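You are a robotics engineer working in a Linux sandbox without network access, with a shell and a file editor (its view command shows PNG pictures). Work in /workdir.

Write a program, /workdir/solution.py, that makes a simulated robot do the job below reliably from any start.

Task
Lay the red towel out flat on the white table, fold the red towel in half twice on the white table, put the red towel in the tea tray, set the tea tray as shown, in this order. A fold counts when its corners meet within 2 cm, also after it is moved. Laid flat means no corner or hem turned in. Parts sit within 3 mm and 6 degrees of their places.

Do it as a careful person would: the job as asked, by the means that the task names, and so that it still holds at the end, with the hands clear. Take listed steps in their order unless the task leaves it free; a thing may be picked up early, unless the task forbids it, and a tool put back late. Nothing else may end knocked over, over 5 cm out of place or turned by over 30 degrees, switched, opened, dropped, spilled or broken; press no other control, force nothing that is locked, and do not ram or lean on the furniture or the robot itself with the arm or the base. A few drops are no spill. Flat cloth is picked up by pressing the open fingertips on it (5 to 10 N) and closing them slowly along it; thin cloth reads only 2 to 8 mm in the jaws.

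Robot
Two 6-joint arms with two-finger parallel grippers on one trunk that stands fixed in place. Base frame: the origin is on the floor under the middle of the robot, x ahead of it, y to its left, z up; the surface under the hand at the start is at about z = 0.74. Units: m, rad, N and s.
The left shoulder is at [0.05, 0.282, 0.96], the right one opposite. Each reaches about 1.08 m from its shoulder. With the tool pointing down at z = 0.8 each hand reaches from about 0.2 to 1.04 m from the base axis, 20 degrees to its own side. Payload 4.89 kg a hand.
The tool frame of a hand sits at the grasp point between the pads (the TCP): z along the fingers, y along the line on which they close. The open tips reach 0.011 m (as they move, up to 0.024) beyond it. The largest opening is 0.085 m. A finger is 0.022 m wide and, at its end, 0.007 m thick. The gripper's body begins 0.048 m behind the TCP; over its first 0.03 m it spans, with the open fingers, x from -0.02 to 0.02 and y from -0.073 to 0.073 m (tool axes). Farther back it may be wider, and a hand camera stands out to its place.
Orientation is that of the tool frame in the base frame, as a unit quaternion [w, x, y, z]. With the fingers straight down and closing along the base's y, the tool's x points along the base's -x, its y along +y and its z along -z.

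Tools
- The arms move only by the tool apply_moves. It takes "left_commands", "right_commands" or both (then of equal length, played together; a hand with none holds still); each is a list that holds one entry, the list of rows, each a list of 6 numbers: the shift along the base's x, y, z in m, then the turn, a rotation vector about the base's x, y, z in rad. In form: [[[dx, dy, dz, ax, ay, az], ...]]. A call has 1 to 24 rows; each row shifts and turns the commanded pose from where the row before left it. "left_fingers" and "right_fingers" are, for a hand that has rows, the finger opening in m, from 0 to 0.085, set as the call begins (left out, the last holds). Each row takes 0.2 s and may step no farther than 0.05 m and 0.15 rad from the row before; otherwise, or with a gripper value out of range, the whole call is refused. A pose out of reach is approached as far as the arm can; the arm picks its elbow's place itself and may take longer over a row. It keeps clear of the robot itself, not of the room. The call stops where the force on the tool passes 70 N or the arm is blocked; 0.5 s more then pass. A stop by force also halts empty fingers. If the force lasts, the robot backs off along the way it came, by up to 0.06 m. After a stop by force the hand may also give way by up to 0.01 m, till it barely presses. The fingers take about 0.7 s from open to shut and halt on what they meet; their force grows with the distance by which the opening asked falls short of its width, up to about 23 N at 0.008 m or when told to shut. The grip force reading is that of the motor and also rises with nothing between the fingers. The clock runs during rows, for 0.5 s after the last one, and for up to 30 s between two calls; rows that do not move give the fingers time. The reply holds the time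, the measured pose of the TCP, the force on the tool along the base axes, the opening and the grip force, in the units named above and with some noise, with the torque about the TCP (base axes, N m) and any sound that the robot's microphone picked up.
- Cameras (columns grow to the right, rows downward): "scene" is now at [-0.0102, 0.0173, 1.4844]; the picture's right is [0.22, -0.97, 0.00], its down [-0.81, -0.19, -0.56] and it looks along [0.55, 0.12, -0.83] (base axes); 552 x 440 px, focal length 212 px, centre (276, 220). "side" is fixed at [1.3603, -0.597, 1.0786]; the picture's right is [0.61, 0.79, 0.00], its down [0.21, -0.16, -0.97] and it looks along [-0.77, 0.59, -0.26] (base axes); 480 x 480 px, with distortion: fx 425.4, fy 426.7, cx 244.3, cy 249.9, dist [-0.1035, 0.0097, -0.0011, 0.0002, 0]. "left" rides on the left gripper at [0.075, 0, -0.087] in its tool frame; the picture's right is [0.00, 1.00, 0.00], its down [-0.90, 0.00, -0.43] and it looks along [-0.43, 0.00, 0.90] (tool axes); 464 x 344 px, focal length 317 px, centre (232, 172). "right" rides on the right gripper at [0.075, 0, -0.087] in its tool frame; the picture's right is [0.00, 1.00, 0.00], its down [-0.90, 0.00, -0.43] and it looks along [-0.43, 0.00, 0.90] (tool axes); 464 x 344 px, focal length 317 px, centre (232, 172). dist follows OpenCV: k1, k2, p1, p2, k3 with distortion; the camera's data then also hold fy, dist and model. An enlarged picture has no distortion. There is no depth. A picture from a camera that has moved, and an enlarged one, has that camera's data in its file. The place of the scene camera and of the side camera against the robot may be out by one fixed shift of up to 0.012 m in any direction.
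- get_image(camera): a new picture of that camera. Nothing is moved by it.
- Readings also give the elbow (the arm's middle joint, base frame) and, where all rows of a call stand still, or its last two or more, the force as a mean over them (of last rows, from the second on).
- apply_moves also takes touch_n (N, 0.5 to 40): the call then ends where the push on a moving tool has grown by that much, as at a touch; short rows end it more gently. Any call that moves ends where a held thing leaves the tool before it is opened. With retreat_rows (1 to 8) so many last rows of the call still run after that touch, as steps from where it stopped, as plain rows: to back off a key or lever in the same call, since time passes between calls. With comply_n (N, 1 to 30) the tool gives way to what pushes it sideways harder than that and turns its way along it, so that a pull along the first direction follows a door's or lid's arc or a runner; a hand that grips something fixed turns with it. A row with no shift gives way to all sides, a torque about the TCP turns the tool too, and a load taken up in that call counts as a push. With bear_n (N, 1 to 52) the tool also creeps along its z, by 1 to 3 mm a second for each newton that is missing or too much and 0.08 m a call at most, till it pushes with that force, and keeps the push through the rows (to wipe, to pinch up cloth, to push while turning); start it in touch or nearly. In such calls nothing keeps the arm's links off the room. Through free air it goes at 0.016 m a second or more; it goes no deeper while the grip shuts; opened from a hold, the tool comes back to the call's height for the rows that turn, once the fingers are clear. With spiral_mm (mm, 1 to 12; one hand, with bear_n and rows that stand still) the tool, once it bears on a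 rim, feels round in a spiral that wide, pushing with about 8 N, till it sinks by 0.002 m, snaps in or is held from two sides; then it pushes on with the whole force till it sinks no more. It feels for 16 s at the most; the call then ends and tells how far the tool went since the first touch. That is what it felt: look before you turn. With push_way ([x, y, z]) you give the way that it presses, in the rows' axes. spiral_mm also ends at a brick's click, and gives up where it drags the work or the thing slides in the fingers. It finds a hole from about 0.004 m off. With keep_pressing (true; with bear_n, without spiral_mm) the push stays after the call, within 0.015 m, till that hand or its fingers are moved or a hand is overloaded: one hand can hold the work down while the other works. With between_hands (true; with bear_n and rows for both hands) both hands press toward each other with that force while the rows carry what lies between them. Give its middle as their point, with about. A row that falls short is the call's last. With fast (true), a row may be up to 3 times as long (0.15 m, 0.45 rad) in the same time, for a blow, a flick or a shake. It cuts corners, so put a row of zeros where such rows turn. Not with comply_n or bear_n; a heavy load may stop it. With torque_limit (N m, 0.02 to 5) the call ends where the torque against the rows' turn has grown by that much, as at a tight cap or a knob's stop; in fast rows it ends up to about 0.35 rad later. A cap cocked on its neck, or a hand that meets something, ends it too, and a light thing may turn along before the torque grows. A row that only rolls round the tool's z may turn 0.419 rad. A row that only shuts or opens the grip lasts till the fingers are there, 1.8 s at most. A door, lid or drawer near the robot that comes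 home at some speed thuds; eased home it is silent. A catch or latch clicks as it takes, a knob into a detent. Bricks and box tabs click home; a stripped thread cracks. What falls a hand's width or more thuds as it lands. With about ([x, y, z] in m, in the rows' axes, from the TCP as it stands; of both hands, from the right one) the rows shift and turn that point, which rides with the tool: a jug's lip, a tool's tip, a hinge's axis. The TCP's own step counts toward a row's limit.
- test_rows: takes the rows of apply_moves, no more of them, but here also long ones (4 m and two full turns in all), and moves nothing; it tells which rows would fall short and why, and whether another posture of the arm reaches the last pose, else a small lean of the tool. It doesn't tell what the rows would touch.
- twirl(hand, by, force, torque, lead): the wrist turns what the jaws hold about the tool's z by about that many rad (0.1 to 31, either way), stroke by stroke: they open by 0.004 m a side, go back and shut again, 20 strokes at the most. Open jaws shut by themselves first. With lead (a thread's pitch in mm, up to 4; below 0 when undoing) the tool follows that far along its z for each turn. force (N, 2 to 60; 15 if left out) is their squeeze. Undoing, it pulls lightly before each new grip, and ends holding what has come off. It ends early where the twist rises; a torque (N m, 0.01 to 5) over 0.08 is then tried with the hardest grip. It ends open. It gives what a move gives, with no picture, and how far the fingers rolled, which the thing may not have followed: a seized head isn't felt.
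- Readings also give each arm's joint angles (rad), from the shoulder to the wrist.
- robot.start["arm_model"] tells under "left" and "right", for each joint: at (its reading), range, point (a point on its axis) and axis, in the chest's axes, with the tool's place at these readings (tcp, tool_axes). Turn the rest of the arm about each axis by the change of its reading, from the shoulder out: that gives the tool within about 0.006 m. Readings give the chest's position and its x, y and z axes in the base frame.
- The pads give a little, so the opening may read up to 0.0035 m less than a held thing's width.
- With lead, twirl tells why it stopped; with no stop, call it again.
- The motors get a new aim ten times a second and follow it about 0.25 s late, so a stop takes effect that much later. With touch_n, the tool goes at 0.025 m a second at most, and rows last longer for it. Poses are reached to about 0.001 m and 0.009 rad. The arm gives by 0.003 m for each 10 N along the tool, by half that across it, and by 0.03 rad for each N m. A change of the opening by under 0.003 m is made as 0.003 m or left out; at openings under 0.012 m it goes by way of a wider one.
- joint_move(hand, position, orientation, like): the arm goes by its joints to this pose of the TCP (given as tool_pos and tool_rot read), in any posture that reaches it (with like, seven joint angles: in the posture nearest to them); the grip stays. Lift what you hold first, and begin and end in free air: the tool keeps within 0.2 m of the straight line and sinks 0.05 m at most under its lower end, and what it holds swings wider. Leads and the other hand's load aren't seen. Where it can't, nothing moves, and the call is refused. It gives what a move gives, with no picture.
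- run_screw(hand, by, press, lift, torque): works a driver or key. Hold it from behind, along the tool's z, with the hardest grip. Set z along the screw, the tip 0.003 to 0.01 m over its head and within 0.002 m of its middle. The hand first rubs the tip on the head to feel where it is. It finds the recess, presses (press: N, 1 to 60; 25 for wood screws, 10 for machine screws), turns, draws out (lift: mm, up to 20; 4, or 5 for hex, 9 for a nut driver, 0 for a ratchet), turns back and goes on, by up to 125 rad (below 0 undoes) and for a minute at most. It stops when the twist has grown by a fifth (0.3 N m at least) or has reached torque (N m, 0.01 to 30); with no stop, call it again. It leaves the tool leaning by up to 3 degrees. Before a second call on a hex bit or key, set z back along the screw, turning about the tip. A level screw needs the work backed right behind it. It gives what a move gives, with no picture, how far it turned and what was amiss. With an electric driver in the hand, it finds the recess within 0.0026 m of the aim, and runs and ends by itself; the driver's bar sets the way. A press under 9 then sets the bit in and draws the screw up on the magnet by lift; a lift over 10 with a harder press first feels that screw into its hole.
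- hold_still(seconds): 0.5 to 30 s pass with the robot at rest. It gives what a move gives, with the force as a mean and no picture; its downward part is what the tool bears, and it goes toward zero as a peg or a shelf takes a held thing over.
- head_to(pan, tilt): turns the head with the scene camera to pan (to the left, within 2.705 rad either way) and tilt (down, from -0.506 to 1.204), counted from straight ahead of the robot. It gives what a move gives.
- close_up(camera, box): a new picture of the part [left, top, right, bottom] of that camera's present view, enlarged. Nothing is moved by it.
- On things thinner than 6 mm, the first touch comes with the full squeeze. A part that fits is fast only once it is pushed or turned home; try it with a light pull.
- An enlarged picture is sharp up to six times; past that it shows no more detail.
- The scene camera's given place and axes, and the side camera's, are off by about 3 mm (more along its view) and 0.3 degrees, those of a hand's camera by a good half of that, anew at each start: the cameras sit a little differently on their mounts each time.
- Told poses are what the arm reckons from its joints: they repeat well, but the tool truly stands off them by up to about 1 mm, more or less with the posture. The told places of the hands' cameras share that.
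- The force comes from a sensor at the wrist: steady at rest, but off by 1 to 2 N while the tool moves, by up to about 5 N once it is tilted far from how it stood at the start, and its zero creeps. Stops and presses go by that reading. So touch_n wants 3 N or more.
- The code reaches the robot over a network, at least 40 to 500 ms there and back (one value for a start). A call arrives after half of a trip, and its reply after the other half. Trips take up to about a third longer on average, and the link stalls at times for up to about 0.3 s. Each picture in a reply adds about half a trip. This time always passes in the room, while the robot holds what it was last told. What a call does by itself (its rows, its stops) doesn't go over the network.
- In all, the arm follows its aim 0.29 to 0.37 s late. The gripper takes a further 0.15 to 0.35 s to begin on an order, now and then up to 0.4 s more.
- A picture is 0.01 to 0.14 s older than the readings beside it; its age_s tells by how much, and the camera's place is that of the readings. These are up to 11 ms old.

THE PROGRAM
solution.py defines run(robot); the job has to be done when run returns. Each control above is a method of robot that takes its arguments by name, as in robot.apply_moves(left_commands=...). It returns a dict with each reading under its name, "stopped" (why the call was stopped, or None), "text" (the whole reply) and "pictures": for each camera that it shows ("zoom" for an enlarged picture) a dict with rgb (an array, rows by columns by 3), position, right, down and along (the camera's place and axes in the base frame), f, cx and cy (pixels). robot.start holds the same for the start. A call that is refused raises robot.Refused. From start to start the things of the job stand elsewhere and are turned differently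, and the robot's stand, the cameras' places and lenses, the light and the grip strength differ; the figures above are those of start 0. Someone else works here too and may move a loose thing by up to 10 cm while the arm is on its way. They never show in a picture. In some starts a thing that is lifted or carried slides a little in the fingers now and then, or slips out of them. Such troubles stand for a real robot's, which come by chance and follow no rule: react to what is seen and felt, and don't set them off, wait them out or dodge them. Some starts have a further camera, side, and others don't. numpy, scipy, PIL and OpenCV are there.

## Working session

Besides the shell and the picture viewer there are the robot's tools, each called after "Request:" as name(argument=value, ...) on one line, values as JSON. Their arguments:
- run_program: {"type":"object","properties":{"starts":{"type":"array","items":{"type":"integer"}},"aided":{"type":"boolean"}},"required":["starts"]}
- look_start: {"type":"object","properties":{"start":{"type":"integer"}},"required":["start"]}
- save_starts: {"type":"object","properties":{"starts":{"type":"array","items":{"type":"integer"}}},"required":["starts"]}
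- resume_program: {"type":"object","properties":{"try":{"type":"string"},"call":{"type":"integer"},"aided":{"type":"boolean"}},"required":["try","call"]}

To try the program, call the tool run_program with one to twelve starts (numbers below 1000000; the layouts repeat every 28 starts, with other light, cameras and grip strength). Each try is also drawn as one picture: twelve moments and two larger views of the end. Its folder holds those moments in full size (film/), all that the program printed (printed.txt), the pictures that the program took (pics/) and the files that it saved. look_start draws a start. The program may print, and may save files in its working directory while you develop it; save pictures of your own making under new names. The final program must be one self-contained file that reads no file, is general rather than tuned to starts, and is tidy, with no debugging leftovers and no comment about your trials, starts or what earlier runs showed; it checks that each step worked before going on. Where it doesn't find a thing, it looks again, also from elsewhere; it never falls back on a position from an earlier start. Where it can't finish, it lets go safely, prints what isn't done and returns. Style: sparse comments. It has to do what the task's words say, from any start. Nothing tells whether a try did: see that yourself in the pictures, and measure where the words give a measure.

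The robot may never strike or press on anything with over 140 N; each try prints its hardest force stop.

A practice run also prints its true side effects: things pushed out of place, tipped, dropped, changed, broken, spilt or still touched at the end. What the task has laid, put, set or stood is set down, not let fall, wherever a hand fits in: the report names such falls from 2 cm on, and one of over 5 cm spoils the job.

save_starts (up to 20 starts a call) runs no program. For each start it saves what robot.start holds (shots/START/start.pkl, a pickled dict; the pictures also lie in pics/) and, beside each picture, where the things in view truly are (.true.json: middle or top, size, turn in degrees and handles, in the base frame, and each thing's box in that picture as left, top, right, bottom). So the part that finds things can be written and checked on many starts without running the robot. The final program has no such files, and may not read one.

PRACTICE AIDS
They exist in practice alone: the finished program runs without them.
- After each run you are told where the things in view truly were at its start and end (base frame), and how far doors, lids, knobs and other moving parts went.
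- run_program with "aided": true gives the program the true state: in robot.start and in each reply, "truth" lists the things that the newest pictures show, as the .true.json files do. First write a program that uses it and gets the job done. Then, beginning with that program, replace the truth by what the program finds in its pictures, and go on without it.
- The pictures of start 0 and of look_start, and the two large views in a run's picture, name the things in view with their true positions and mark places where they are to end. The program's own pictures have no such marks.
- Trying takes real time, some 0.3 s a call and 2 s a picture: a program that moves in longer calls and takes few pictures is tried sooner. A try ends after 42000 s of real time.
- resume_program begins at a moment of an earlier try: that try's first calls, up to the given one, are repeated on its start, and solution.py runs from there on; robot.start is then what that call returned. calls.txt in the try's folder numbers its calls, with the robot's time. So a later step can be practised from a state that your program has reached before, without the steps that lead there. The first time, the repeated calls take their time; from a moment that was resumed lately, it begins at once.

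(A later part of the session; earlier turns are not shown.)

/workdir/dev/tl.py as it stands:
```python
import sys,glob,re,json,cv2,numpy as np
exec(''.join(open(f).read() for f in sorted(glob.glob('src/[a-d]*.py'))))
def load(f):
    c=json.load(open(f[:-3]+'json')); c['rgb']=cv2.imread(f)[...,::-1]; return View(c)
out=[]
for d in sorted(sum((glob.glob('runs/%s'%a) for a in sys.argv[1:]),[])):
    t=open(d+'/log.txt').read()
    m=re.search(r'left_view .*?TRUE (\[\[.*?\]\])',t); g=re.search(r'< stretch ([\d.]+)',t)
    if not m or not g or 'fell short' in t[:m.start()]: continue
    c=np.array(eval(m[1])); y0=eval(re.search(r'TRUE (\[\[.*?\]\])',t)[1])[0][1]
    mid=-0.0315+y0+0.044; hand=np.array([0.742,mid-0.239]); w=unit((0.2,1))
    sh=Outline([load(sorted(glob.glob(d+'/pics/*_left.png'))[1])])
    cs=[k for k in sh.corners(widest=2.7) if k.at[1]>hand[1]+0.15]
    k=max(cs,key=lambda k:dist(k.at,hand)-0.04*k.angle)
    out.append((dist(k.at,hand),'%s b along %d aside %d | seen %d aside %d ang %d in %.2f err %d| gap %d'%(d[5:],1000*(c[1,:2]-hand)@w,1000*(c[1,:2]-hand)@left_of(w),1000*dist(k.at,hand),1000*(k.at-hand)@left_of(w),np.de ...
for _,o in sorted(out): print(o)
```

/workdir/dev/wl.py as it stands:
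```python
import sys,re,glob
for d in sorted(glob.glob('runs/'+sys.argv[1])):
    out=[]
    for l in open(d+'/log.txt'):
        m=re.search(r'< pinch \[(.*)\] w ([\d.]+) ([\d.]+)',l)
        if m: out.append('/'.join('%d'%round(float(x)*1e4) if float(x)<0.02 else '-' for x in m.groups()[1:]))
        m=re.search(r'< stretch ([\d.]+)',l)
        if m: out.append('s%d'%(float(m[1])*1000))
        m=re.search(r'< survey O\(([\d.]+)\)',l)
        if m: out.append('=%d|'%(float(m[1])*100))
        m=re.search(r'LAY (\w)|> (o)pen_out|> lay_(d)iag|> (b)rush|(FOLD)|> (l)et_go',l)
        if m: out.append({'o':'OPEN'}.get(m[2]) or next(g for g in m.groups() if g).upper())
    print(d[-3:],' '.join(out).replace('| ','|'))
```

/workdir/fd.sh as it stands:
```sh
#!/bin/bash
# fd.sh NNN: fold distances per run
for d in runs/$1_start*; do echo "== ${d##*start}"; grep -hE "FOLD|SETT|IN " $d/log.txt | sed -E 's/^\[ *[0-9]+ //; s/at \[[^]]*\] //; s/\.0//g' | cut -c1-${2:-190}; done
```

Request:
run_program(starts=[211,212,217,221,201,199,204,220,219,216,223,224], aided=true)

```text
start 211: the program ran to its end; ended at 279 s after 100 calls; force stops 0; side effects: none; picture: runs/101_start211/film.png
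truly, at the start (base frame, m): red towel middle [0.93, -0.049, 0.768], its own corners [[0.955, -0.044, 0.741], [1.036, -0.049, 0.741], [0.87, -0.022, 0.755], [0.772, -0.105, 0.743]], 17% lying open; white table top [0.87, 0.085, 0.74], turned 0.0 degrees; tea tray top [0.395, -0.138, 0.744], turned 0.0 degrees; glass holder middle [0.244, 0.095, 0.755], turned 1.0 degrees; gold-rimmed tea glass middle [0.28, 0.195, 0.78], turned -160.0 degrees; glass holder middle [0.362, 0.095, 0.755], turned -7.0 degrees; gold-rimmed tea glass middle [0.37, 0.183, 0.78], turned -26.0 degrees; glass holder middle [0.439, 0.097, 0.755], turned -12.0 degrees; gold-rimmed tea glass middle [0.492, 0.19, 0.78], turned 51.0 degrees; sugar shaker middle [0.514, 0.102, 0.772], turned -5.0 degrees; tea tray middle [0.395, -0.095, 0.752], turned 0.0 degrees; tea tray leaflet middle [0.44, 0.344, 0.873], turned 0.0 degrees; hex nut middle [0.64, 0.543, 0.809], turned 90.0 degrees; fixings tray middle [0.66, 0.57, 0.82], turned 90.0 degrees; upholstery button middle [0.52, 0.5, 0.806], turned 90.0 degrees; hex nut middle [0.641, 0.582, 0.809], turned 91.0 degrees
truly, at the end (base frame, m): red towel middle [0.821, -0.129, 0.744], its own corners [[0.895, -0.019, 0.742], [0.893, -0.015, 0.741], [0.893, -0.023, 0.746], [0.892, -0.022, 0.744]], 25% lying open; white table top [0.87, 0.085, 0.74], turned 0.0 degrees; tea tray top [0.395, -0.138, 0.744], turned 0.0 degrees; glass holder middle [0.244, 0.095, 0.755], turned 1.0 degrees; gold-rimmed tea glass middle [0.28, 0.195, 0.78], turned -160.0 degrees; glass holder middle [0.362, 0.095, 0.755], turned -7.0 degrees; gold-rimmed tea glass middle [0.37, 0.183, 0.78], turned -26.0 degrees; glass holder middle [0.439, 0.097, 0.755], turned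 -12.0 degrees; gold-rimmed tea glass middle [0.492, 0.19, 0.78], turned 51.0 degrees; sugar shaker middle [0.514, 0.102, 0.772], turned -5.0 degrees; tea tray leaflet middle [0.44, 0.344, 0.873], turned 0.0 degrees; upholstery button middle [0.52, 0.5, 0.806], turned 90.0 degrees; hex nut middle [0.64, 0.543, 0.809], turned 90.0 degrees; upholstery button middle [0.52, 0.545, 0.806], turned 90.0 degrees; button press ram middle [0.36, 0.55, 0.896], slid to 0.0 (shut 0.0, open 0.042); fixings tray middle [0.66, 0.57, 0.82], turned 90.0 degrees
truly, parts that move: button press ram slides from 0 (shut) to 42 (open) mm: 0 at the start, 0 to 0 on the way, 0 at the end

start 212: the program ran to its end; ended at 232 s after 100 calls; force stops 0; side effects: none; picture: runs/101_start212/film.png
truly, at the start (base frame, m): red towel middle [0.93, -0.049, 0.768], its own corners [[0.955, -0.044, 0.741], [1.036, -0.049, 0.741], [0.87, -0.022, 0.755], [0.772, -0.105, 0.743]], 17% lying open; white table top [0.87, 0.085, 0.74], turned 0.0 degrees; tea tray top [0.395, -0.138, 0.744], turned 0.0 degrees; glass holder middle [0.347, 0.111, 0.755], turned -88.0 degrees; gold-rimmed tea glass middle [0.256, 0.119, 0.78], turned 77.0 degrees; glass holder middle [0.444, 0.107, 0.755], turned 107.0 degrees; gold-rimmed tea glass middle [0.365, 0.206, 0.78], turned -4.0 degrees; glass holder middle [0.552, 0.2, 0.755], turned 160.0 degrees; gold-rimmed tea glass middle [0.446, 0.199, 0.78], turned -6.0 degrees; sugar shaker middle [0.528, 0.112, 0.772], turned -17.0 degrees; tea tray leaflet middle [0.44, 0.344, 0.873], turned 0.0 degrees; tea tray middle [0.395, -0.095, 0.752], turned 0.0 degrees; button press ram middle [0.36, 0.55, 0.896], slid to 0.0 (shut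 0.0, open 0.042); fixings tray middle [0.66, 0.57, 0.82], turned 90.0 degrees; upholstery button middle [0.52, 0.59, 0.806], turned 90.0 degrees; button press lever middle [0.375, 0.582, 1.125], turned to -0.0 degrees (shut 0.0, open 80.0)
truly, at the end (base frame, m): red towel middle [0.823, -0.135, 0.744], its own corners [[0.899, -0.03, 0.745], [0.897, -0.024, 0.741], [0.895, -0.027, 0.749], [0.894, -0.028, 0.747]], 25% lying open; white table top [0.87, 0.085, 0.74], turned 0.0 degrees; tea tray top [0.395, -0.138, 0.744], turned 0.0 degrees; glass holder middle [0.347, 0.111, 0.755], turned -88.0 degrees; gold-rimmed tea glass middle [0.256, 0.119, 0.78], turned 77.0 degrees; glass holder middle [0.444, 0.107, 0.755], turned 107.0 degrees; gold-rimmed tea glass middle [0.365, 0.206, 0.78], turned -4.0 degrees; glass holder middle [0.552, 0.2, 0.755], turned 160.0 degrees; gold-rimmed tea glass middle [0.446, 0.199, 0.78], turned -6.0 degrees; sugar shaker middle [0.528, 0.112, 0.772], turned -17.0 degrees; tea tray leaflet middle [0.44, 0.344, 0.873], turned 0.0 degrees; button press lever middle [0.375, 0.582, 1.125], turned to -0.0 degrees (shut 0.0, open 80.0); button press ram middle [0.36, 0.55, 0.896], slid to 0.0 (shut 0.0, open 0.042); fixings tray middle [0.66, 0.57, 0.82], turned 90.0 degrees; hex nut middle [0.641, 0.582, 0.809], turned 91.0 degrees; hex nut middle [0.685, 0.58, 0.809], turned 92.0 degrees
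truly, parts that move: button press ram slides from 0 (shut) to 42 (open) mm: 0 at the start, 0 to 0 on the way, 0 at the end; button press lever turns from 0 (shut) to 80 (open) degrees: -0 at the start, -0 to -0 on the way, -0 at the end

start 217: the program ran to its end; ended at 386 s after 163 calls; force stops 0; side effects: none; picture: runs/101_start217/film.png
truly, at the start (base frame, m): red towel middle [0.93, -0.049, 0.768], its own corners [[0.955, -0.044, 0.741], [1.036, -0.049, 0.741], [0.87, -0.022, 0.755], [0.772, -0.105, 0.743]], 17% lying open; white table top [0.87, 0.085, 0.74], turned 0.0 degrees; tea tray top [0.395, -0.138, 0.744], turned 0.0 degrees; glass holder middle [0.256, 0.102, 0.755], turned 150.0 degrees; gold-rimmed tea glass middle [0.294, 0.191, 0.78], turned -2.0 degrees; glass holder middle [0.354, 0.097, 0.755], turned -174.0 degrees; gold-rimmed tea glass middle [0.366, 0.175, 0.78], turned 15.0 degrees; glass holder middle [0.433, 0.098, 0.755], turned 5.0 degrees; gold-rimmed tea glass middle [0.451, 0.185, 0.78], turned 31.0 degrees; sugar shaker middle [0.54, 0.175, 0.772], turned 125.0 degrees; tea tray leaflet middle [0.45, 0.332, 0.873], turned 0.0 degrees; upholstery button middle [0.52, 0.5, 0.806], turned 90.0 degrees; button press lever middle [0.375, 0.582, 1.125], turned to -0.0 degrees (shut 0.0, open 80.0); button press ram middle [0.36, 0.55, 0.896], slid to 0.0 (shut 0.0, open 0.042); upholstery button middle [0.52, 0.545, 0.806], turned 90.0 degrees; upholstery button middle [0.52, 0.59, 0.806], turned 90.0 degrees
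truly, at the end (base frame, m): red towel middle [0.82, -0.184, 0.743], its own corners [[0.888, -0.073, 0.742], [0.881, -0.075, 0.741], [0.899, -0.076, 0.748], [0.898, -0.075, 0.741]], 26% lying open; white table top [0.87, 0.085, 0.74], turned 0.0 degrees; tea tray top [0.395, -0.138, 0.744], turned 0.0 degrees; glass holder middle [0.256, 0.102, 0.755], turned 150.0 degrees; gold-rimmed tea glass middle [0.294, 0.191, 0.78], turned -2.0 degrees; glass holder middle [0.354, 0.097, 0.755], turned -174.0 degrees; gold-rimmed tea glass middle [0.366, 0.175, 0.78], turned 15.0 degrees; glass holder middle [0.433, 0.098, 0.755], turned 5.0 degrees; gold-rimmed tea glass middle [0.451, 0.185, 0.78], turned 31.0 degrees; sugar shaker middle [0.54, 0.175, 0.772], turned 125.0 degrees; tea tray leaflet middle [0.45, 0.332, 0.873], turned 0.0 degrees; button press lever middle [0.375, 0.582, 1.125], turned to -0.0 degrees (shut 0.0, open 80.0); upholstery button middle [0.52, 0.5, 0.806], turned 90.0 degrees; upholstery button middle [0.52, 0.545, 0.806], turned 90.0 degrees; button press ram middle [0.36, 0.55, 0.896], slid to 0.0 (shut 0.0, open 0.042); fixings tray middle [0.66, 0.57, 0.82], turned 90.0 degrees
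truly, parts that move: button press lever turns from 0 (shut) to 80 (open) degrees: -0 at the start, -0 to -0 on the way, -0 at the end; button press ram slides from 0 (shut) to 42 (open) mm: 0 at the start, 0 to 0 on the way, 0 at the end

start 221: the program ran to its end; ended at 498 s after 220 calls; force stops 0; side effects: tt towel is still touched; picture: runs/101_start221/film.png
truly, at the start (base frame, m): red towel middle [0.93, -0.049, 0.768], its own corners [[0.955, -0.044, 0.741], [1.036, -0.049, 0.741], [0.87, -0.022, 0.755], [0.772, -0.105, 0.743]], 17% lying open; white table top [0.87, 0.085, 0.74], turned 0.0 degrees; tea tray top [0.395, -0.138, 0.744], turned 0.0 degrees; glass holder middle [0.276, 0.1, 0.755], turned -98.0 degrees; gold-rimmed tea glass middle [0.275, 0.182, 0.78], turned 151.0 degrees; glass holder middle [0.375, 0.094, 0.755], turned 5.0 degrees; gold-rimmed tea glass middle [0.369, 0.188, 0.78], turned -82.0 degrees; glass holder middle [0.492, 0.096, 0.755], turned -11.0 degrees; gold-rimmed tea glass middle [0.456, 0.189, 0.78], turned 13.0 degrees; sugar shaker middle [0.539, 0.18, 0.772], turned -68.0 degrees; tea tray leaflet middle [0.468, 0.341, 0.873], turned 0.0 degrees; tea tray middle [0.395, -0.095, 0.752], turned 0.0 degrees; upholstery button middle [0.52, 0.5, 0.806], turned 90.0 degrees; button press lever middle [0.375, 0.582, 1.125], turned to -0.0 degrees (shut 0.0, open 80.0); button press ram middle [0.36, 0.55, 0.896], slid to 0.0 (shut 0.0, open 0.042); upholstery button middle [0.52, 0.545, 0.806], turned 90.0 degrees
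truly, at the end (base frame, m): red towel middle [0.879, -0.034, 0.942], its own corners [[0.878, 0.183, 1.041], [0.899, 0.176, 0.804], [0.879, -0.263, 0.795], [0.876, -0.255, 1.048]], 12% lying open; white table top [0.87, 0.085, 0.74], turned 0.0 degrees; tea tray top [0.395, -0.138, 0.744], turned 0.0 degrees; glass holder middle [0.276, 0.1, 0.755], turned -98.0 degrees; gold-rimmed tea glass middle [0.275, 0.182, 0.78], turned 151.0 degrees; glass holder middle [0.375, 0.094, 0.755], turned 5.0 degrees; gold-rimmed tea glass middle [0.369, 0.188, 0.78], turned -82.0 degrees; glass holder middle [0.492, 0.096, 0.755], turned -11.0 degrees; gold-rimmed tea glass middle [0.456, 0.189, 0.78], turned 13.0 degrees; sugar shaker middle [0.539, 0.18, 0.772], turned -68.0 degrees
truly, parts that move: button press lever turns from 0 (shut) to 80 (open) degrees: -0 at the start, -0 to -0 on the way, -0 at the end; button press ram slides from 0 (shut) to 42 (open) mm: 0 at the start, 0 to 0 on the way, 0 at the end

start 201: the program ran to its end; ended at 290 s after 117 calls; force stops 0; side effects: none; picture: runs/101_start201/film.png
truly, at the start (base frame, m): red towel middle [0.93, -0.049, 0.768], its own corners [[0.955, -0.044, 0.741], [1.036, -0.049, 0.741], [0.87, -0.022, 0.755], [0.772, -0.105, 0.743]], 17% lying open; white table top [0.87, 0.085, 0.74], turned 0.0 degrees; tea tray top [0.395, -0.138, 0.744], turned 0.0 degrees; glass holder middle [0.269, 0.093, 0.755], turned 5.0 degrees; gold-rimmed tea glass middle [0.27, 0.175, 0.78], turned 3.0 degrees; glass holder middle [0.34, 0.094, 0.755], turned -6.0 degrees; gold-rimmed tea glass middle [0.337, 0.177, 0.78], turned 0.0 degrees; glass holder middle [0.439, 0.102, 0.755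], turned 10.0 degrees; gold-rimmed tea glass middle [0.432, 0.18, 0.78], turned -2.0 degrees; sugar shaker middle [0.519, 0.156, 0.772], turned -8.0 degrees; tea tray leaflet middle [0.432, 0.341, 0.873], turned -1.0 degrees; upholstery button middle [0.52, 0.5, 0.806], turned 90.0 degrees; tea tray middle [0.395, -0.095, 0.752], turned 0.0 degrees; upholstery button middle [0.52, 0.545, 0.806], turned 90.0 degrees; button press ram middle [0.36, 0.55, 0.896], slid to 0.0 (shut 0.0, open 0.042); hex nut middle [0.64, 0.544, 0.809], turned 90.0 degrees
truly, at the end (base frame, m): red towel middle [0.819, -0.124, 0.744], its own corners [[0.889, -0.015, 0.743], [0.889, -0.014, 0.741], [0.899, -0.019, 0.745], [0.896, -0.02, 0.744]], 27% lying open; white table top [0.87, 0.085, 0.74], turned 0.0 degrees; tea tray top [0.395, -0.138, 0.744], turned 0.0 degrees; glass holder middle [0.269, 0.093, 0.755], turned 5.0 degrees; gold-rimmed tea glass middle [0.27, 0.175, 0.78], turned 3.0 degrees; glass holder middle [0.34, 0.094, 0.755], turned -6.0 degrees; gold-rimmed tea glass middle [0.337, 0.177, 0.78], turned 0.0 degrees; glass holder middle [0.439, 0.102, 0.755], turned 10.0 degrees; gold-rimmed tea glass middle [0.432, 0.18, 0.78], turned -2.0 degrees; sugar shaker middle [0.519, 0.156, 0.772], turned -8.0 degrees; tea tray leaflet middle [0.432, 0.341, 0.873], turned -1.0 degrees; button press lever middle [0.375, 0.582, 1.125], turned to -0.0 degrees (shut 0.0, open 80.0); upholstery button middle [0.52, 0.5, 0.806], turned 90.0 degrees; hex nut middle [0.64, 0.544, 0.809], turned 90.0 degrees; upholstery button middle [0.52, 0.545, 0.806], turned 90.0 degrees; button press ram middle [0.36, 0.55, 0.896], slid to 0.0 (shut 0.0, open 0.042)
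truly, parts that move: button press ram slides from 0 (shut) to 42 (open) mm: 0 at the start, 0 to 0 on the way, 0 at the end; button press lever turns from 0 (shut) to 80 (open) degrees: -0 at the start, -0 to -0 on the way, -0 at the end

start 199: the program ran to its end; ended at 340 s after 145 calls; force stops 0; side effects: none; picture: runs/101_start199/film.png
truly, at the start (base frame, m): red towel middle [0.93, -0.049, 0.768], its own corners [[0.955, -0.044, 0.741], [1.036, -0.049, 0.741], [0.87, -0.022, 0.755], [0.772, -0.105, 0.743]], 17% lying open; white table top [0.87, 0.085, 0.74], turned 0.0 degrees; tea tray top [0.395, -0.138, 0.744], turned 0.0 degrees; glass holder middle [0.258, 0.108, 0.755], turned 6.0 degrees; gold-rimmed tea glass middle [0.267, 0.186, 0.78], turned 19.0 degrees; glass holder middle [0.345, 0.126, 0.755], turned -89.0 degrees; gold-rimmed tea glass middle [0.366, 0.192, 0.78], turned 1.0 degrees; glass holder middle [0.462, 0.113, 0.755], turned -5.0 degrees; gold-rimmed tea glass middle [0.496, 0.181, 0.78], turned -5.0 degrees; sugar shaker middle [0.633, 0.188, 0.772], turned 1.0 degrees; tea tray leaflet middle [0.435, 0.338, 0.873], turned -1.0 degrees; upholstery button middle [0.52, 0.5, 0.806], turned 90.0 degrees; tea tray middle [0.395, -0.095, 0.752], turned 0.0 degrees; upholstery button middle [0.52, 0.545, 0.806], turned 90.0 degrees; fixings tray middle [0.66, 0.57, 0.82], turned 90.0 degrees; hex nut middle [0.641, 0.582, 0.809], turned 91.0 degrees
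truly, at the end (base frame, m): red towel middle [0.817, -0.189, 0.743], its own corners [[0.887, -0.075, 0.742], [0.884, -0.081, 0.741], [0.895, -0.082, 0.749], [0.895, -0.08, 0.743]], 28% lying open; white table top [0.87, 0.085, 0.74], turned 0.0 degrees; tea tray top [0.395, -0.138, 0.744], turned 0.0 degrees; glass holder middle [0.258, 0.108, 0.755], turned 6.0 degrees; gold-rimmed tea glass middle [0.267, 0.186, 0.78], turned 19.0 degrees; glass holder middle [0.345, 0.126, 0.755], turned -89.0 degrees; gold-rimmed tea glass middle [0.366, 0.192, 0.78], turned 1.0 degrees; glass holder middle [0.462, 0.113, 0.755], turned -5.0 degrees; gold-rimmed tea glass middle [0.496, 0.181, 0.78], turned -5.0 degrees; sugar shaker middle [0.633, 0.188, 0.772], turned 1.0 degrees; tea tray leaflet middle [0.435, 0.338, 0.873], turned -1.0 degrees; button press lever middle [0.375, 0.582, 1.125], turned to -0.0 degrees (shut 0.0, open 80.0); upholstery button middle [0.52, 0.5, 0.806], turned 90.0 degrees; upholstery button middle [0.52, 0.545, 0.806], turned 90.0 degrees; button press ram middle [0.36, 0.55, 0.896], slid to 0.0 (shut 0.0, open 0.042); fixings tray middle [0.66, 0.57, 0.82], turned 90.0 degrees
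truly, parts that move: button press lever turns from 0 (shut) to 80 (open) degrees: -0 at the start, -0 to -0 on the way, -0 at the end; button press ram slides from 0 (shut) to 42 (open) mm: 0 at the start, 0 to 0 on the way, 0 at the end

start 204: the program ran to its end; ended at 255 s after 100 calls; force stops 0; side effects: none; picture: runs/101_start204/film.png
truly, at the start (base frame, m): red towel middle [0.93, -0.049, 0.768], its own corners [[0.955, -0.044, 0.741], [1.036, -0.049, 0.741], [0.87, -0.022, 0.755], [0.772, -0.105, 0.743]], 17% lying open; white table top [0.87, 0.085, 0.74], turned 0.0 degrees; tea tray top [0.395, -0.138, 0.744], turned 0.0 degrees; glass holder middle [0.256, 0.097, 0.755], turned 16.0 degrees; gold-rimmed tea glass middle [0.291, 0.177, 0.78], turned 1.0 degrees; glass holder middle [0.357, 0.107, 0.755], turned -4.0 degrees; gold-rimmed tea glass middle [0.367, 0.192, 0.78], turned -4.0 degrees; glass holder middle [0.442, 0.113, 0.755], turned 164.0 degrees; gold-rimmed tea glass middle [0.507, 0.193, 0.78], turned 142.0 degrees; sugar shaker middle [0.605, 0.191, 0.772], turned 1.0 degrees; tea tray leaflet middle [0.44, 0.344, 0.873], turned 0.0 degrees; upholstery button middle [0.52, 0.5, 0.806], turned 90.0 degrees; hex nut middle [0.64, 0.543, 0.809], turned 90.0 degrees; upholstery button middle [0.52, 0.545, 0.806], turned 90.0 degrees; tea tray middle [0.395, -0.095, 0.752], turned 0.0 degrees; fixings tray middle [0.66, 0.57, 0.82], turned 90.0 degrees
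truly, at the end (base frame, m): red towel middle [0.819, -0.137, 0.744], its own corners [[0.894, -0.027, 0.743], [0.893, -0.029, 0.741], [0.889, -0.028, 0.747], [0.889, -0.03, 0.744]], 26% lying open; white table top [0.87, 0.085, 0.74], turned 0.0 degrees; tea tray top [0.395, -0.138, 0.744], turned 0.0 degrees; glass holder middle [0.256, 0.097, 0.755], turned 16.0 degrees; gold-rimmed tea glass middle [0.291, 0.177, 0.78], turned 1.0 degrees; glass holder middle [0.357, 0.107, 0.755], turned -4.0 degrees; gold-rimmed tea glass middle [0.367, 0.192, 0.78], turned -4.0 degrees; glass holder middle [0.442, 0.113, 0.755], turned 164.0 degrees; gold-rimmed tea glass middle [0.507, 0.193, 0.78], turned 142.0 degrees; sugar shaker middle [0.605, 0.191, 0.772], turned 1.0 degrees; tea tray leaflet middle [0.44, 0.344, 0.873], turned 0.0 degrees; button press lever middle [0.375, 0.582, 1.125], turned to -0.0 degrees (shut 0.0, open 80.0); upholstery button middle [0.52, 0.5, 0.806], turned 90.0 degrees; hex nut middle [0.64, 0.543, 0.809], turned 90.0 degrees; upholstery button middle [0.52, 0.545, 0.806], turned 90.0 degrees; button press ram middle [0.36, 0.55, 0.896], slid to 0.0 (shut 0.0, open 0.042)
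truly, parts that move: button press lever turns from 0 (shut) to 80 (open) degrees: -0 at the start, -0 to -0 on the way, -0 at the end; button press ram slides from 0 (shut) to 42 (open) mm: 0 at the start, 0 to 0 on the way, 0 at the end

start 220: the program ran to its end; ended at 254 s after 108 calls; force stops 0; side effects: none; picture: runs/101_start220/film.png
truly, at the start (base frame, m): red towel middle [0.93, -0.099, 0.768], its own corners [[0.955, -0.094, 0.741], [1.036, -0.099, 0.741], [0.87, -0.072, 0.755], [0.772, -0.155, 0.743]], 17% lying open; white table top [0.87, 0.035, 0.74], turned 0.0 degrees; tea tray top [0.395, -0.188, 0.744], turned 0.0 degrees; glass holder middle [0.246, 0.048, 0.755], turned 168.0 degrees; gold-rimmed tea glass middle [0.258, 0.149, 0.78], turned -8.0 degrees; glass holder middle [0.326, 0.051, 0.755], turned -159.0 degrees; gold-rimmed tea glass middle [0.361, 0.149, 0.78], turned -14.0 degrees; glass holder middle [0.435, 0.058, 0.755], turned 34.0 degrees; gold-rimmed tea glass middle [0.445, 0.144, 0.78], turned -1.0 degrees; sugar shaker middle [0.528, 0.13, 0.772], turned 70.0 degrees; hex nut middle [0.686, 0.458, 0.809], turned 93.0 degrees; hex nut middle [0.642, 0.46, 0.809], turned 89.0 degrees; hex nut middle [0.686, 0.495, 0.809], turned 92.0 degrees; hex nut middle [0.64, 0.493, 0.809], turned 90.0 degrees; fixings tray middle [0.66, 0.52, 0.82], turned 90.0 degrees; hex nut middle [0.685, 0.53, 0.809], turned 92.0 degrees
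truly, at the end (base frame, m): red towel middle [0.82, -0.182, 0.744], its own corners [[0.895, -0.073, 0.744], [0.894, -0.071, 0.741], [0.894, -0.075, 0.749], [0.894, -0.079, 0.748]], 26% lying open; white table top [0.87, 0.035, 0.74], turned 0.0 degrees; tea tray top [0.395, -0.188, 0.744], turned 0.0 degrees; glass holder middle [0.246, 0.048, 0.755], turned 168.0 degrees; gold-rimmed tea glass middle [0.258, 0.149, 0.78], turned -8.0 degrees; glass holder middle [0.326, 0.051, 0.755], turned -159.0 degrees; gold-rimmed tea glass middle [0.361, 0.149, 0.78], turned -14.0 degrees; glass holder middle [0.435, 0.058, 0.755], turned 34.0 degrees; gold-rimmed tea glass middle [0.445, 0.144, 0.78], turned -1.0 degrees; sugar shaker middle [0.528, 0.13, 0.772], turned 70.0 degrees; tea tray leaflet middle [0.439, 0.299, 0.873], turned -1.0 degrees; button press lever middle [0.375, 0.532, 1.125], turned to -0.0 degrees (shut 0.0, open 80.0); upholstery button middle [0.52, 0.45, 0.806], turned 90.0 degrees; upholstery button middle [0.52, 0.495, 0.806], turned 90.0 degrees; fixings tray middle [0.66, 0.52, 0.82], turned 90.0 degrees; button press ram middle [0.36, 0.5, 0.896], slid to 0.0 (shut 0.0, open 0.042)
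truly, parts that move: button press lever turns from 0 (shut) to 80 (open) degrees: -0 at the start, -0 to -0 on the way, -0 at the end; button press ram slides from 0 (shut) to 42 (open) mm: 0 at the start, 0 to 0 on the way, 0 at the end

start 219: the program ran to its end; ended at 238 s after 100 calls; force stops 0; side effects: none; picture: runs/101_start219/film.png
truly, at the start (base frame, m): red towel middle [0.93, -0.049, 0.768], its own corners [[0.955, -0.044, 0.741], [1.036, -0.049, 0.741], [0.87, -0.022, 0.755], [0.772, -0.105, 0.743]], 17% lying open; white table top [0.87, 0.085, 0.74], turned 0.0 degrees; tea tray top [0.395, -0.138, 0.744], turned 0.0 degrees; glass holder middle [0.268, 0.097, 0.755], turned -76.0 degrees; gold-rimmed tea glass middle [0.28, 0.192, 0.78], turned 0.0 degrees; glass holder middle [0.353, 0.094, 0.755], turned 0.0 degrees; gold-rimmed tea glass middle [0.354, 0.182, 0.78], turned 2.0 degrees; glass holder middle [0.448, 0.11, 0.755], turned -128.0 degrees; gold-rimmed tea glass middle [0.452, 0.189, 0.78], turned -6.0 degrees; sugar shaker middle [0.533, 0.149, 0.772], turned 74.0 degrees; tea tray leaflet middle [0.448, 0.332, 0.873], turned 0.0 degrees; upholstery button middle [0.52, 0.5, 0.806], turned 90.0 degrees; tea tray middle [0.395, -0.095, 0.752], turned 0.0 degrees; button press ram middle [0.36, 0.55, 0.896], slid to 0.0 (shut 0.0, open 0.042); button press lever middle [0.375, 0.582, 1.125], turned to -0.0 degrees (shut 0.0, open 80.0); upholstery button middle [0.52, 0.545, 0.806], turned 90.0 degrees
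truly, at the end (base frame, m): red towel middle [0.822, -0.135, 0.744], its own corners [[0.895, -0.025, 0.742], [0.892, -0.023, 0.741], [0.895, -0.028, 0.745], [0.894, -0.029, 0.744]], 26% lying open; white table top [0.87, 0.085, 0.74], turned 0.0 degrees; tea tray top [0.395, -0.138, 0.744], turned 0.0 degrees; glass holder middle [0.268, 0.097, 0.755], turned -76.0 degrees; gold-rimmed tea glass middle [0.28, 0.192, 0.78], turned 0.0 degrees; glass holder middle [0.353, 0.094, 0.755], turned 0.0 degrees; gold-rimmed tea glass middle [0.354, 0.182, 0.78], turned 2.0 degrees; glass holder middle [0.448, 0.11, 0.755], turned -128.0 degrees; gold-rimmed tea glass middle [0.452, 0.189, 0.78], turned -6.0 degrees; sugar shaker middle [0.533, 0.149, 0.772], turned 74.0 degrees; tea tray leaflet middle [0.448, 0.332, 0.873], turned 0.0 degrees; button press lever middle [0.375, 0.582, 1.125], turned to -0.0 degrees (shut 0.0, open 80.0); upholstery button middle [0.52, 0.5, 0.806], turned 90.0 degrees; upholstery button middle [0.52, 0.545, 0.806], turned 90.0 degrees; button press ram middle [0.36, 0.55, 0.896], slid to 0.0 (shut 0.0, open 0.042); fixings tray middle [0.66, 0.57, 0.82], turned 90.0 degrees
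truly, parts that move: button press ram slides from 0 (shut) to 42 (open) mm: 0 at the start, 0 to 0 on the way, 0 at the end; button press lever turns from 0 (shut) to 80 (open) degrees: -0 at the start, -0 to -0 on the way, -0 at the end

start 216: the program ran to its end; ended at 535 s after 220 calls; force stops 0; side effects: tt towel is still touched; picture: runs/101_start216/film.png
truly, at the start (base frame, m): red towel middle [0.93, -0.049, 0.768], its own corners [[0.955, -0.044, 0.741], [1.036, -0.049, 0.741], [0.87, -0.022, 0.755], [0.772, -0.105, 0.743]], 17% lying open; white table top [0.87, 0.085, 0.74], turned 0.0 degrees; tea tray top [0.395, -0.138, 0.744], turned 0.0 degrees; glass holder middle [0.277, 0.106, 0.755], turned 5.0 degrees; gold-rimmed tea glass middle [0.259, 0.198, 0.78], turned -126.0 degrees; glass holder middle [0.37, 0.105, 0.755], turned 93.0 degrees; gold-rimmed tea glass middle [0.344, 0.179, 0.78], turned -11.0 degrees; glass holder middle [0.437, 0.116, 0.755], turned -3.0 degrees; gold-rimmed tea glass middle [0.479, 0.203, 0.78], turned 4.0 degrees; sugar shaker middle [0.534, 0.133, 0.772], turned 1.0 degrees; tea tray leaflet middle [0.44, 0.344, 0.873], turned 0.0 degrees; upholstery button middle [0.52, 0.5, 0.806], turned 90.0 degrees; fixings tray middle [0.66, 0.57, 0.82], turned 90.0 degrees; hex nut middle [0.685, 0.58, 0.809], turned 92.0 degrees; hex nut middle [0.641, 0.582, 0.809], turned 91.0 degrees; upholstery button middle [0.52, 0.545, 0.806], turned 90.0 degrees
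truly, at the end (base frame, m): red towel middle [0.768, -0.165, 0.826], its own corners [[0.826, -0.029, 0.741], [0.828, -0.073, 0.744], [0.708, -0.32, 0.907], [0.68, -0.267, 0.84]], 24% lying open; white table top [0.87, 0.085, 0.74], turned 0.0 degrees; tea tray top [0.395, -0.138, 0.744], turned 0.0 degrees; glass holder middle [0.277, 0.106, 0.755], turned 5.0 degrees; gold-rimmed tea glass middle [0.259, 0.198, 0.78], turned -126.0 degrees; glass holder middle [0.37, 0.105, 0.755], turned 93.0 degrees; gold-rimmed tea glass middle [0.344, 0.179, 0.78], turned -11.0 degrees; glass holder middle [0.437, 0.116, 0.755], turned -3.0 degrees; gold-rimmed tea glass middle [0.479, 0.203, 0.78], turned 4.0 degrees; sugar shaker middle [0.534, 0.133, 0.772], turned 1.0 degrees
truly, parts that move: button press lever turns from 0 (shut) to 80 (open) degrees: -0 at the start, -0 to -0 on the way, -0 at the end
Starting over, as this failed: fold it once

start 223: the program ran to its end; ended at 243 s after 100 calls; force stops 0; side effects: none; picture: runs/101_start223/film.png
truly, at the start (base frame, m): red towel middle [0.93, -0.049, 0.768], its own corners [[0.955, -0.044, 0.741], [1.036, -0.049, 0.741], [0.87, -0.022, 0.755], [0.772, -0.105, 0.743]], 17% lying open; white table top [0.87, 0.085, 0.74], turned 0.0 degrees; tea tray top [0.395, -0.138, 0.744], turned 0.0 degrees; glass holder middle [0.252, 0.1, 0.755], turned 113.0 degrees; gold-rimmed tea glass middle [0.28, 0.192, 0.78], turned 0.0 degrees; glass holder middle [0.356, 0.117, 0.755], turned 53.0 degrees; gold-rimmed tea glass middle [0.36, 0.192, 0.78], turned 0.0 degrees; glass holder middle [0.443, 0.101, 0.755], turned 6.0 degrees; gold-rimmed tea glass middle [0.44, 0.192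, 0.78], turned 0.0 degrees; sugar shaker middle [0.529, 0.169, 0.772], turned -14.0 degrees; hex nut middle [0.642, 0.51, 0.809], turned 89.0 degrees; tea tray leaflet middle [0.438, 0.336, 0.873], turned -2.0 degrees; hex nut middle [0.686, 0.508, 0.809], turned 93.0 degrees; upholstery button middle [0.52, 0.5, 0.806], turned 90.0 degrees; hex nut middle [0.64, 0.543, 0.809], turned 90.0 degrees; hex nut middle [0.686, 0.545, 0.809], turned 92.0 degrees
truly, at the end (base frame, m): red towel middle [0.823, -0.135, 0.744], its own corners [[0.898, -0.027, 0.742], [0.897, -0.024, 0.741], [0.896, -0.027, 0.754], [0.896, -0.032, 0.744]], 26% lying open; white table top [0.87, 0.085, 0.74], turned 0.0 degrees; tea tray top [0.395, -0.138, 0.744], turned 0.0 degrees; glass holder middle [0.252, 0.1, 0.755], turned 113.0 degrees; gold-rimmed tea glass middle [0.28, 0.192, 0.78], turned 0.0 degrees; glass holder middle [0.356, 0.117, 0.755], turned 53.0 degrees; gold-rimmed tea glass middle [0.36, 0.192, 0.78], turned 0.0 degrees; glass holder middle [0.443, 0.101, 0.755], turned 6.0 degrees; gold-rimmed tea glass middle [0.44, 0.192, 0.78], turned 0.0 degrees; sugar shaker middle [0.529, 0.169, 0.772], turned -14.0 degrees; tea tray leaflet middle [0.438, 0.336, 0.873], turned -2.0 degrees; button press lever middle [0.375, 0.582, 1.125], turned to -0.0 degrees (shut 0.0, open 80.0); upholstery button middle [0.52, 0.5, 0.806], turned 90.0 degrees; upholstery button middle [0.52, 0.545, 0.806], turned 90.0 degrees; button press ram middle [0.36, 0.55, 0.896], slid to 0.0 (shut 0.0, open 0.042); fixings tray middle [0.66, 0.57, 0.82], turned 90.0 degrees
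truly, parts that move: button press lever turns from 0 (shut) to 80 (open) degrees: -0 at the start, -0 to -0 on the way, -0 at the end; button press ram slides from 0 (shut) to 42 (open) mm: 0 at the start, 0 to 0 on the way, 0 at the end

start 224: the program ran to its end; ended at 342 s after 128 calls; force stops 0; side effects: none; picture: runs/101_start224/film.png
truly, at the start (base frame, m): red towel middle [0.93, -0.049, 0.768], its own corners [[0.955, -0.044, 0.741], [1.036, -0.049, 0.741], [0.87, -0.022, 0.755], [0.772, -0.105, 0.743]], 17% lying open; white table top [0.87, 0.085, 0.74], turned 0.0 degrees; tea tray top [0.395, -0.138, 0.744], turned 0.0 degrees; glass holder middle [0.287, 0.107, 0.755], turned 26.0 degrees; gold-rimmed tea glass middle [0.281, 0.184, 0.78], turned -85.0 degrees; glass holder middle [0.367, 0.111, 0.755], turned -7.0 degrees; gold-rimmed tea glass middle [0.378, 0.196, 0.78], turned -30.0 degrees; glass holder middle [0.515, 0.098, 0.755], turned 3.0 degrees; gold-rimmed tea glass middle [0.469, 0.184, 0.78], turned 67.0 degrees; sugar shaker middle [0.591, 0.19, 0.772], turned -4.0 degrees; tea tray leaflet middle [0.44, 0.344, 0.873], turned 0.0 degrees; fixings tray middle [0.66, 0.57, 0.82], turned 90.0 degrees; hex nut middle [0.641, 0.582, 0.809], turned 91.0 degrees; upholstery button middle [0.52, 0.545, 0.806], turned 90.0 degrees; upholstery button middle [0.52, 0.59, 0.806], turned 90.0 degrees; upholstery button middle [0.52, 0.635, 0.806], turned 90.0 degrees
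truly, at the end (base frame, m): red towel middle [0.822, -0.182, 0.743], its own corners [[0.891, -0.072, 0.741], [0.893, -0.079, 0.741], [0.901, -0.075, 0.744], [0.899, -0.072, 0.743]], 26% lying open; white table top [0.87, 0.085, 0.74], turned 0.0 degrees; tea tray top [0.395, -0.138, 0.744], turned 0.0 degrees; glass holder middle [0.287, 0.107, 0.755], turned 26.0 degrees; gold-rimmed tea glass middle [0.281, 0.184, 0.78], turned -85.0 degrees; glass holder middle [0.367, 0.111, 0.755], turned -7.0 degrees; gold-rimmed tea glass middle [0.378, 0.196, 0.78], turned -30.0 degrees; glass holder middle [0.515, 0.098, 0.755], turned 3.0 degrees; gold-rimmed tea glass middle [0.469, 0.184, 0.78], turned 67.0 degrees; sugar shaker middle [0.591, 0.19, 0.772], turned -4.0 degrees; tea tray leaflet middle [0.44, 0.344, 0.873], turned 0.0 degrees; button press lever middle [0.375, 0.582, 1.125], turned to -0.0 degrees (shut 0.0, open 80.0); upholstery button middle [0.52, 0.545, 0.806], turned 90.0 degrees; button press ram middle [0.36, 0.55, 0.896], slid to 0.0 (shut 0.0, open 0.042); fixings tray middle [0.66, 0.57, 0.82], turned 90.0 degrees; hex nut middle [0.641, 0.582, 0.809], turned 91.0 degrees
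truly, parts that move: button press lever turns from 0 (shut) to 80 (open) degrees: -0 at the start, -0 to -0 on the way, -0 at the end; button press ram slides from 0 (shut) to 42 (open) mm: 0 at the start, 0 to 0 on the way, 0 at the end
```

```bash
cd /workdir && ls && ls runs 2>/dev/null | tail -30; python3 dev/wl.py '101*'; ./fd.sh 101; python3 dev/tl.py '101*'
```

```text
__pycache__
brief.sh
dev
fd.sh
fl.sh
last.sh
lg.py
mk.sh
mont.py
om.sh
pics
rr.sh
runs
shots
solution.py
src
start0
summ.py
sv.sh
v
zm.sh
zz.sh
098_start209
099_start211
099_start212
099_start213
099_start214
099_start215
099_start216
099_start217
099_start218
099_start219
099_start220
099_start221
099_start222
100_start211
100_start212
100_start217
100_start218
100_start221
101_start199
101_start201
101_start204
101_start211
101_start212
101_start216
101_start217
101_start219
101_start220
101_start221
101_start223
101_start224
199 =19|=19|OPEN -/24 24/24 D s451 F 24/24 s415 =99|B =99|N 24/24 s411 =107|B =107|20/24 FOLD FOLD
201 =19|=19|OPEN -/22 19/22 D s422 F 22/22 s422 =95|N 30/30 s423 =104|30/30 FOLD FOLD
204 =19|=20|OPEN -/24 29/24 D s453 F 24/24 s414 =97|N 29/24 s424 =105|29/29 FOLD FOLD
211 =19|=19|OPEN -/25 99/25 D s453 F 28/25 s416 =96|N 25/28 s415 =105|19/25 FOLD FOLD
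212 =20|=20|OPEN -/23 36/23 D s451 F 23/23 s414 =98|N 20/23 s410 =107|23/23 FOLD FOLD
216 =19|=19|OPEN -/23 36/29 D s442 F 29/23 s411 =96|B =97|O 23/29 s405 =87|N 23/23 s409 =98|B =97|O 23/29 s410 =94|B =95|O 4/23 23/23 s393 =87|N 23/23 s409 =101|B =101|29/29 FOLD =48|OPEN -/29
217 =19|=19|OPEN -/27 27/27 D s394 F 27/27 s425 =95|B =96|N 23/23 s413 =107|B =107|19/23 FOLD FOLD
219 =19|=19|OPEN -/25 25/25 D s451 F 25/25 s414 =97|N 25/25 s416 =106|25/25 FOLD FOLD
220 =19|=19|OPEN -/23 29/23 D s453 F 23/23 s408 =96|N 23/23 s411 =105|20/23 FOLD FOLD
221 =19|=19|OPEN -/29 24/29 D s453 F 24/29 s413 =95|B =96|O 19/24 s395 =85|N 29/24 s413 =101|B =86|OPEN -/29 17/29 24/29 D s452 29/29 D s452 O 24/29 s412 =92|N 19/29 s411 =105|B =105|O 19/29 s397 =87|N 24/24
223 =19|=19|OPEN -/24 27/24 D s452 F 24/24 s424 =93|N 27/24 s424 =105|24/27 FOLD FOLD
224 =19|=19|OPEN -/29 32/29 D s441 F 23/29 s424 =94|B =94|N 29/29 s422 =104|29/29 FOLD FOLD
== 199
c100 t233] FOLD1 sides [157, 455, 154, 453] dents [2, 4, 2, 2] top 0.754 D 453 457 9 11 456 454 (888,195,5) (879,196,5) (886,-261,1) (886,-258,12)
c127 t295] FOLD2 sides [150, 225, 164, 228] dents [4, 1, 2, 3] top 0.755 D 4 10 7 4 5 10 (893,-27,4) (886,-25,3) (893,-30,9) (894,-31,5)
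c145 t339] SETTLED sides [157, 226, 169, 231] dents [6, 3, 4, 5] top 0.753 D 9 13 6 6 12 11 (887,-75,2) (884,-81,1) (895,-82,9) (895,-80,3)
== 201
c90 t227] FOLD1 sides [157, 455, 144, 451] dents [0, 3, 8, 4] top 0.766 D 453 456 2 4 456 453 (885,202,3) (885,202,1) (887,-254,1) (885,-251,3)
c117 t289] FOLD2 sides [161, 221, 161, 226] dents [5, 2, 3, 6] top 0.755 D 8 11 2 3 10 9 (889,-15,3) (889,-14,1) (899,-19,5) (896,-20,4)
== 204
c80 t204] FOLD1 sides [153, 457, 157, 455] dents [2, 4, 4, 3] top 0.751 D 452 454 2 8 456 450 (888,192,2) (887,190,1) (886,-264,1) (886,-260,9)
c100 t254] FOLD2 sides [150, 225, 156, 225] dents [2, 1, 2, 3] top 0.755 D 5 7 3 3 6 5 (894,-27,3) (893,-29,1) (889,-28,7) (889,-30,4)
== 211
c80 t221] FOLD1 sides [152, 457, 158, 454] dents [1, 4, 5, 2] top 0.753 D 453 456 4 2 452 457 (887,196,2) (886,200,1) (886,-256,1) (886,-257,3)
c100 t278] FOLD2 sides [163, 223, 155, 224] dents [6, 2, 2, 1] top 0.756 D 4 9 4 2 6 7 (895,-19,2) (893,-15,1) (893,-23,6) (892,-22,4)
== 212
c80 t185] FOLD1 sides [157, 455, 156, 451] dents [5, 5, 4, 5] top 0.753 D 447 459 9 10 453 453 (889,189,8) (886,195,1) (887,-264,1) (886,-258,10)
c100 t232] FOLD2 sides [154, 227, 150, 226] dents [0, 1, 1, 1] top 0.755 D 5 8 7 2 6 7 (899,-30,5) (897,-24,1) (895,-27,9) (894,-28,7)
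== 216
c203 t482] FOLD1 sides [154, 457, 148, 447] dents [3, 5, 17, 4] top 0.764 D 458 447 24 5 463 442 (875,198,3) (876,182,22) (888,-265,2) (887,-260,1)
== 217
c100 t235] FOLD1 sides [156, 457, 156, 456] dents [1, 3, 6, 2] top 0.754 D 450 457 2 14 456 451 (888,197,2) (886,198,1) (887,-259,1) (886,-253,14)
c127 t297] FOLD2 sides [161, 227, 165, 230] dents [7, 1, 1, 5] top 0.754 D 4 10 2 6 9 5 (894,-23,2) (893,-21,1) (900,-22,9) (898,-23,3)
c145 t342] SETTLED sides [159, 226, 172, 233] dents [7, 4, 4, 9] top 0.761 D 14 21 5 7 17 18 (879,-71,2) (875,-74,1) (895,-76,8) (893,-75,1)
c163 t386] SETTLED sides [159, 229, 172, 231] dents [7, 4, 2, 9] top 0.754 D 10 19 7 7 12 17 (888,-73,2) (881,-75,1) (899,-76,8) (898,-75,1)
== 219
c80 t191] FOLD1 sides [157, 456, 153, 454] dents [1, 4, 4, 1] top 0.752 D 452 456 5 3 454 454 (888,195,4) (884,197,1) (886,-259,1) (885,-257,3)
c100 t238] FOLD2 sides [156, 224, 161, 225] dents [5, 1, 2, 1] top 0.755 D 4 7 3 1 4 7 (895,-25,2) (892,-23,1) (895,-28,5) (894,-29,4)
== 220
c81 t193] FOLD1 sides [157, 451, 154, 447] dents [2, 3, 5, 2] top 0.75 D 449 457 2 7 456 450 (888,145,3) (887,146,1) (886,-311,2) (886,-304,4)
c108 t253] FOLD2 sides [147, 225, 161, 228] dents [3, 2, 2, 3] top 0.755 D 7 8 3 4 5 10 (895,-73,4) (894,-71,1) (894,-75,9) (894,-79,8)
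== 221
== 223
c80 t193] FOLD1 sides [156, 459, 155, 454] dents [1, 5, 4, 2] top 0.758 D 446 459 3 20 456 449 (888,192,3) (886,195,3) (887,-264,1) (882,-254,18)
c100 t242] FOLD2 sides [151, 224, 153, 225] dents [1, 1, 0, 2] top 0.755 D 5 13 3 11 12 8 (898,-27,2) (897,-24,1) (896,-27,14) (896,-32,4)
== 224
c90 t239] FOLD1 sides [154, 457, 155, 452] dents [3, 5, 6, 4] top 0.753 D 451 458 3 5 456 453 (887,193,2) (885,195,1) (885,-263,2) (887,-258,2)
c110 t292] FOLD2 sides [156, 225, 158, 227] dents [3, 4, 1, 3] top 0.754 D 2 5 3 2 5 3 (898,-23,2) (896,-20,1) (897,-20,6) (897,-22,4)
c128 t341] SETTLED sides [156, 227, 165, 228] dents [5, 3, 2, 5] top 0.753 D 8 9 7 3 10 9 (891,-72,1) (893,-79,1) (901,-75,4) (899,-72,3)
101_start201 b along 282 aside -64 | seen 290 aside -46 ang 93 in 0.27 err 18| gap 422
101_start199 b along 319 aside -58 | seen 320 aside -55 ang 97 in -0.22 err 4| gap 451
101_start224 b along 309 aside 40 | seen 321 aside 101 ang 95 in 0.59 err 61| gap 441
101_start217 b along 314 aside -72 | seen 325 aside -73 ang 91 in -0.54 err 2| gap 394
101_start220 b along 337 aside -23 | seen 335 aside -24 ang 92 in 0.33 err 3| gap 453
101_start216 b along 324 aside 49 | seen 345 aside 56 ang 124 in 0.31 err 18| gap 442
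101_start204 b along 339 aside 63 | seen 347 aside 64 ang 93 in 0.70 err 1| gap 453
101_start221 b along 342 aside 71 | seen 347 aside 73 ang 120 in 0.54 err 2| gap 453
101_start212 b along 357 aside 35 | seen 358 aside 37 ang 94 in 0.48 err 2| gap 451
101_start219 b along 358 aside 47 | seen 360 aside 46 ang 92 in 0.62 err 1| gap 451
101_start211 b along 354 aside 75 | seen 361 aside 75 ang 90 in 0.75 err 1| gap 453
101_start223 b along 357 aside 54 | seen 362 aside 55 ang 91 in 0.62 err 1| gap 452
```

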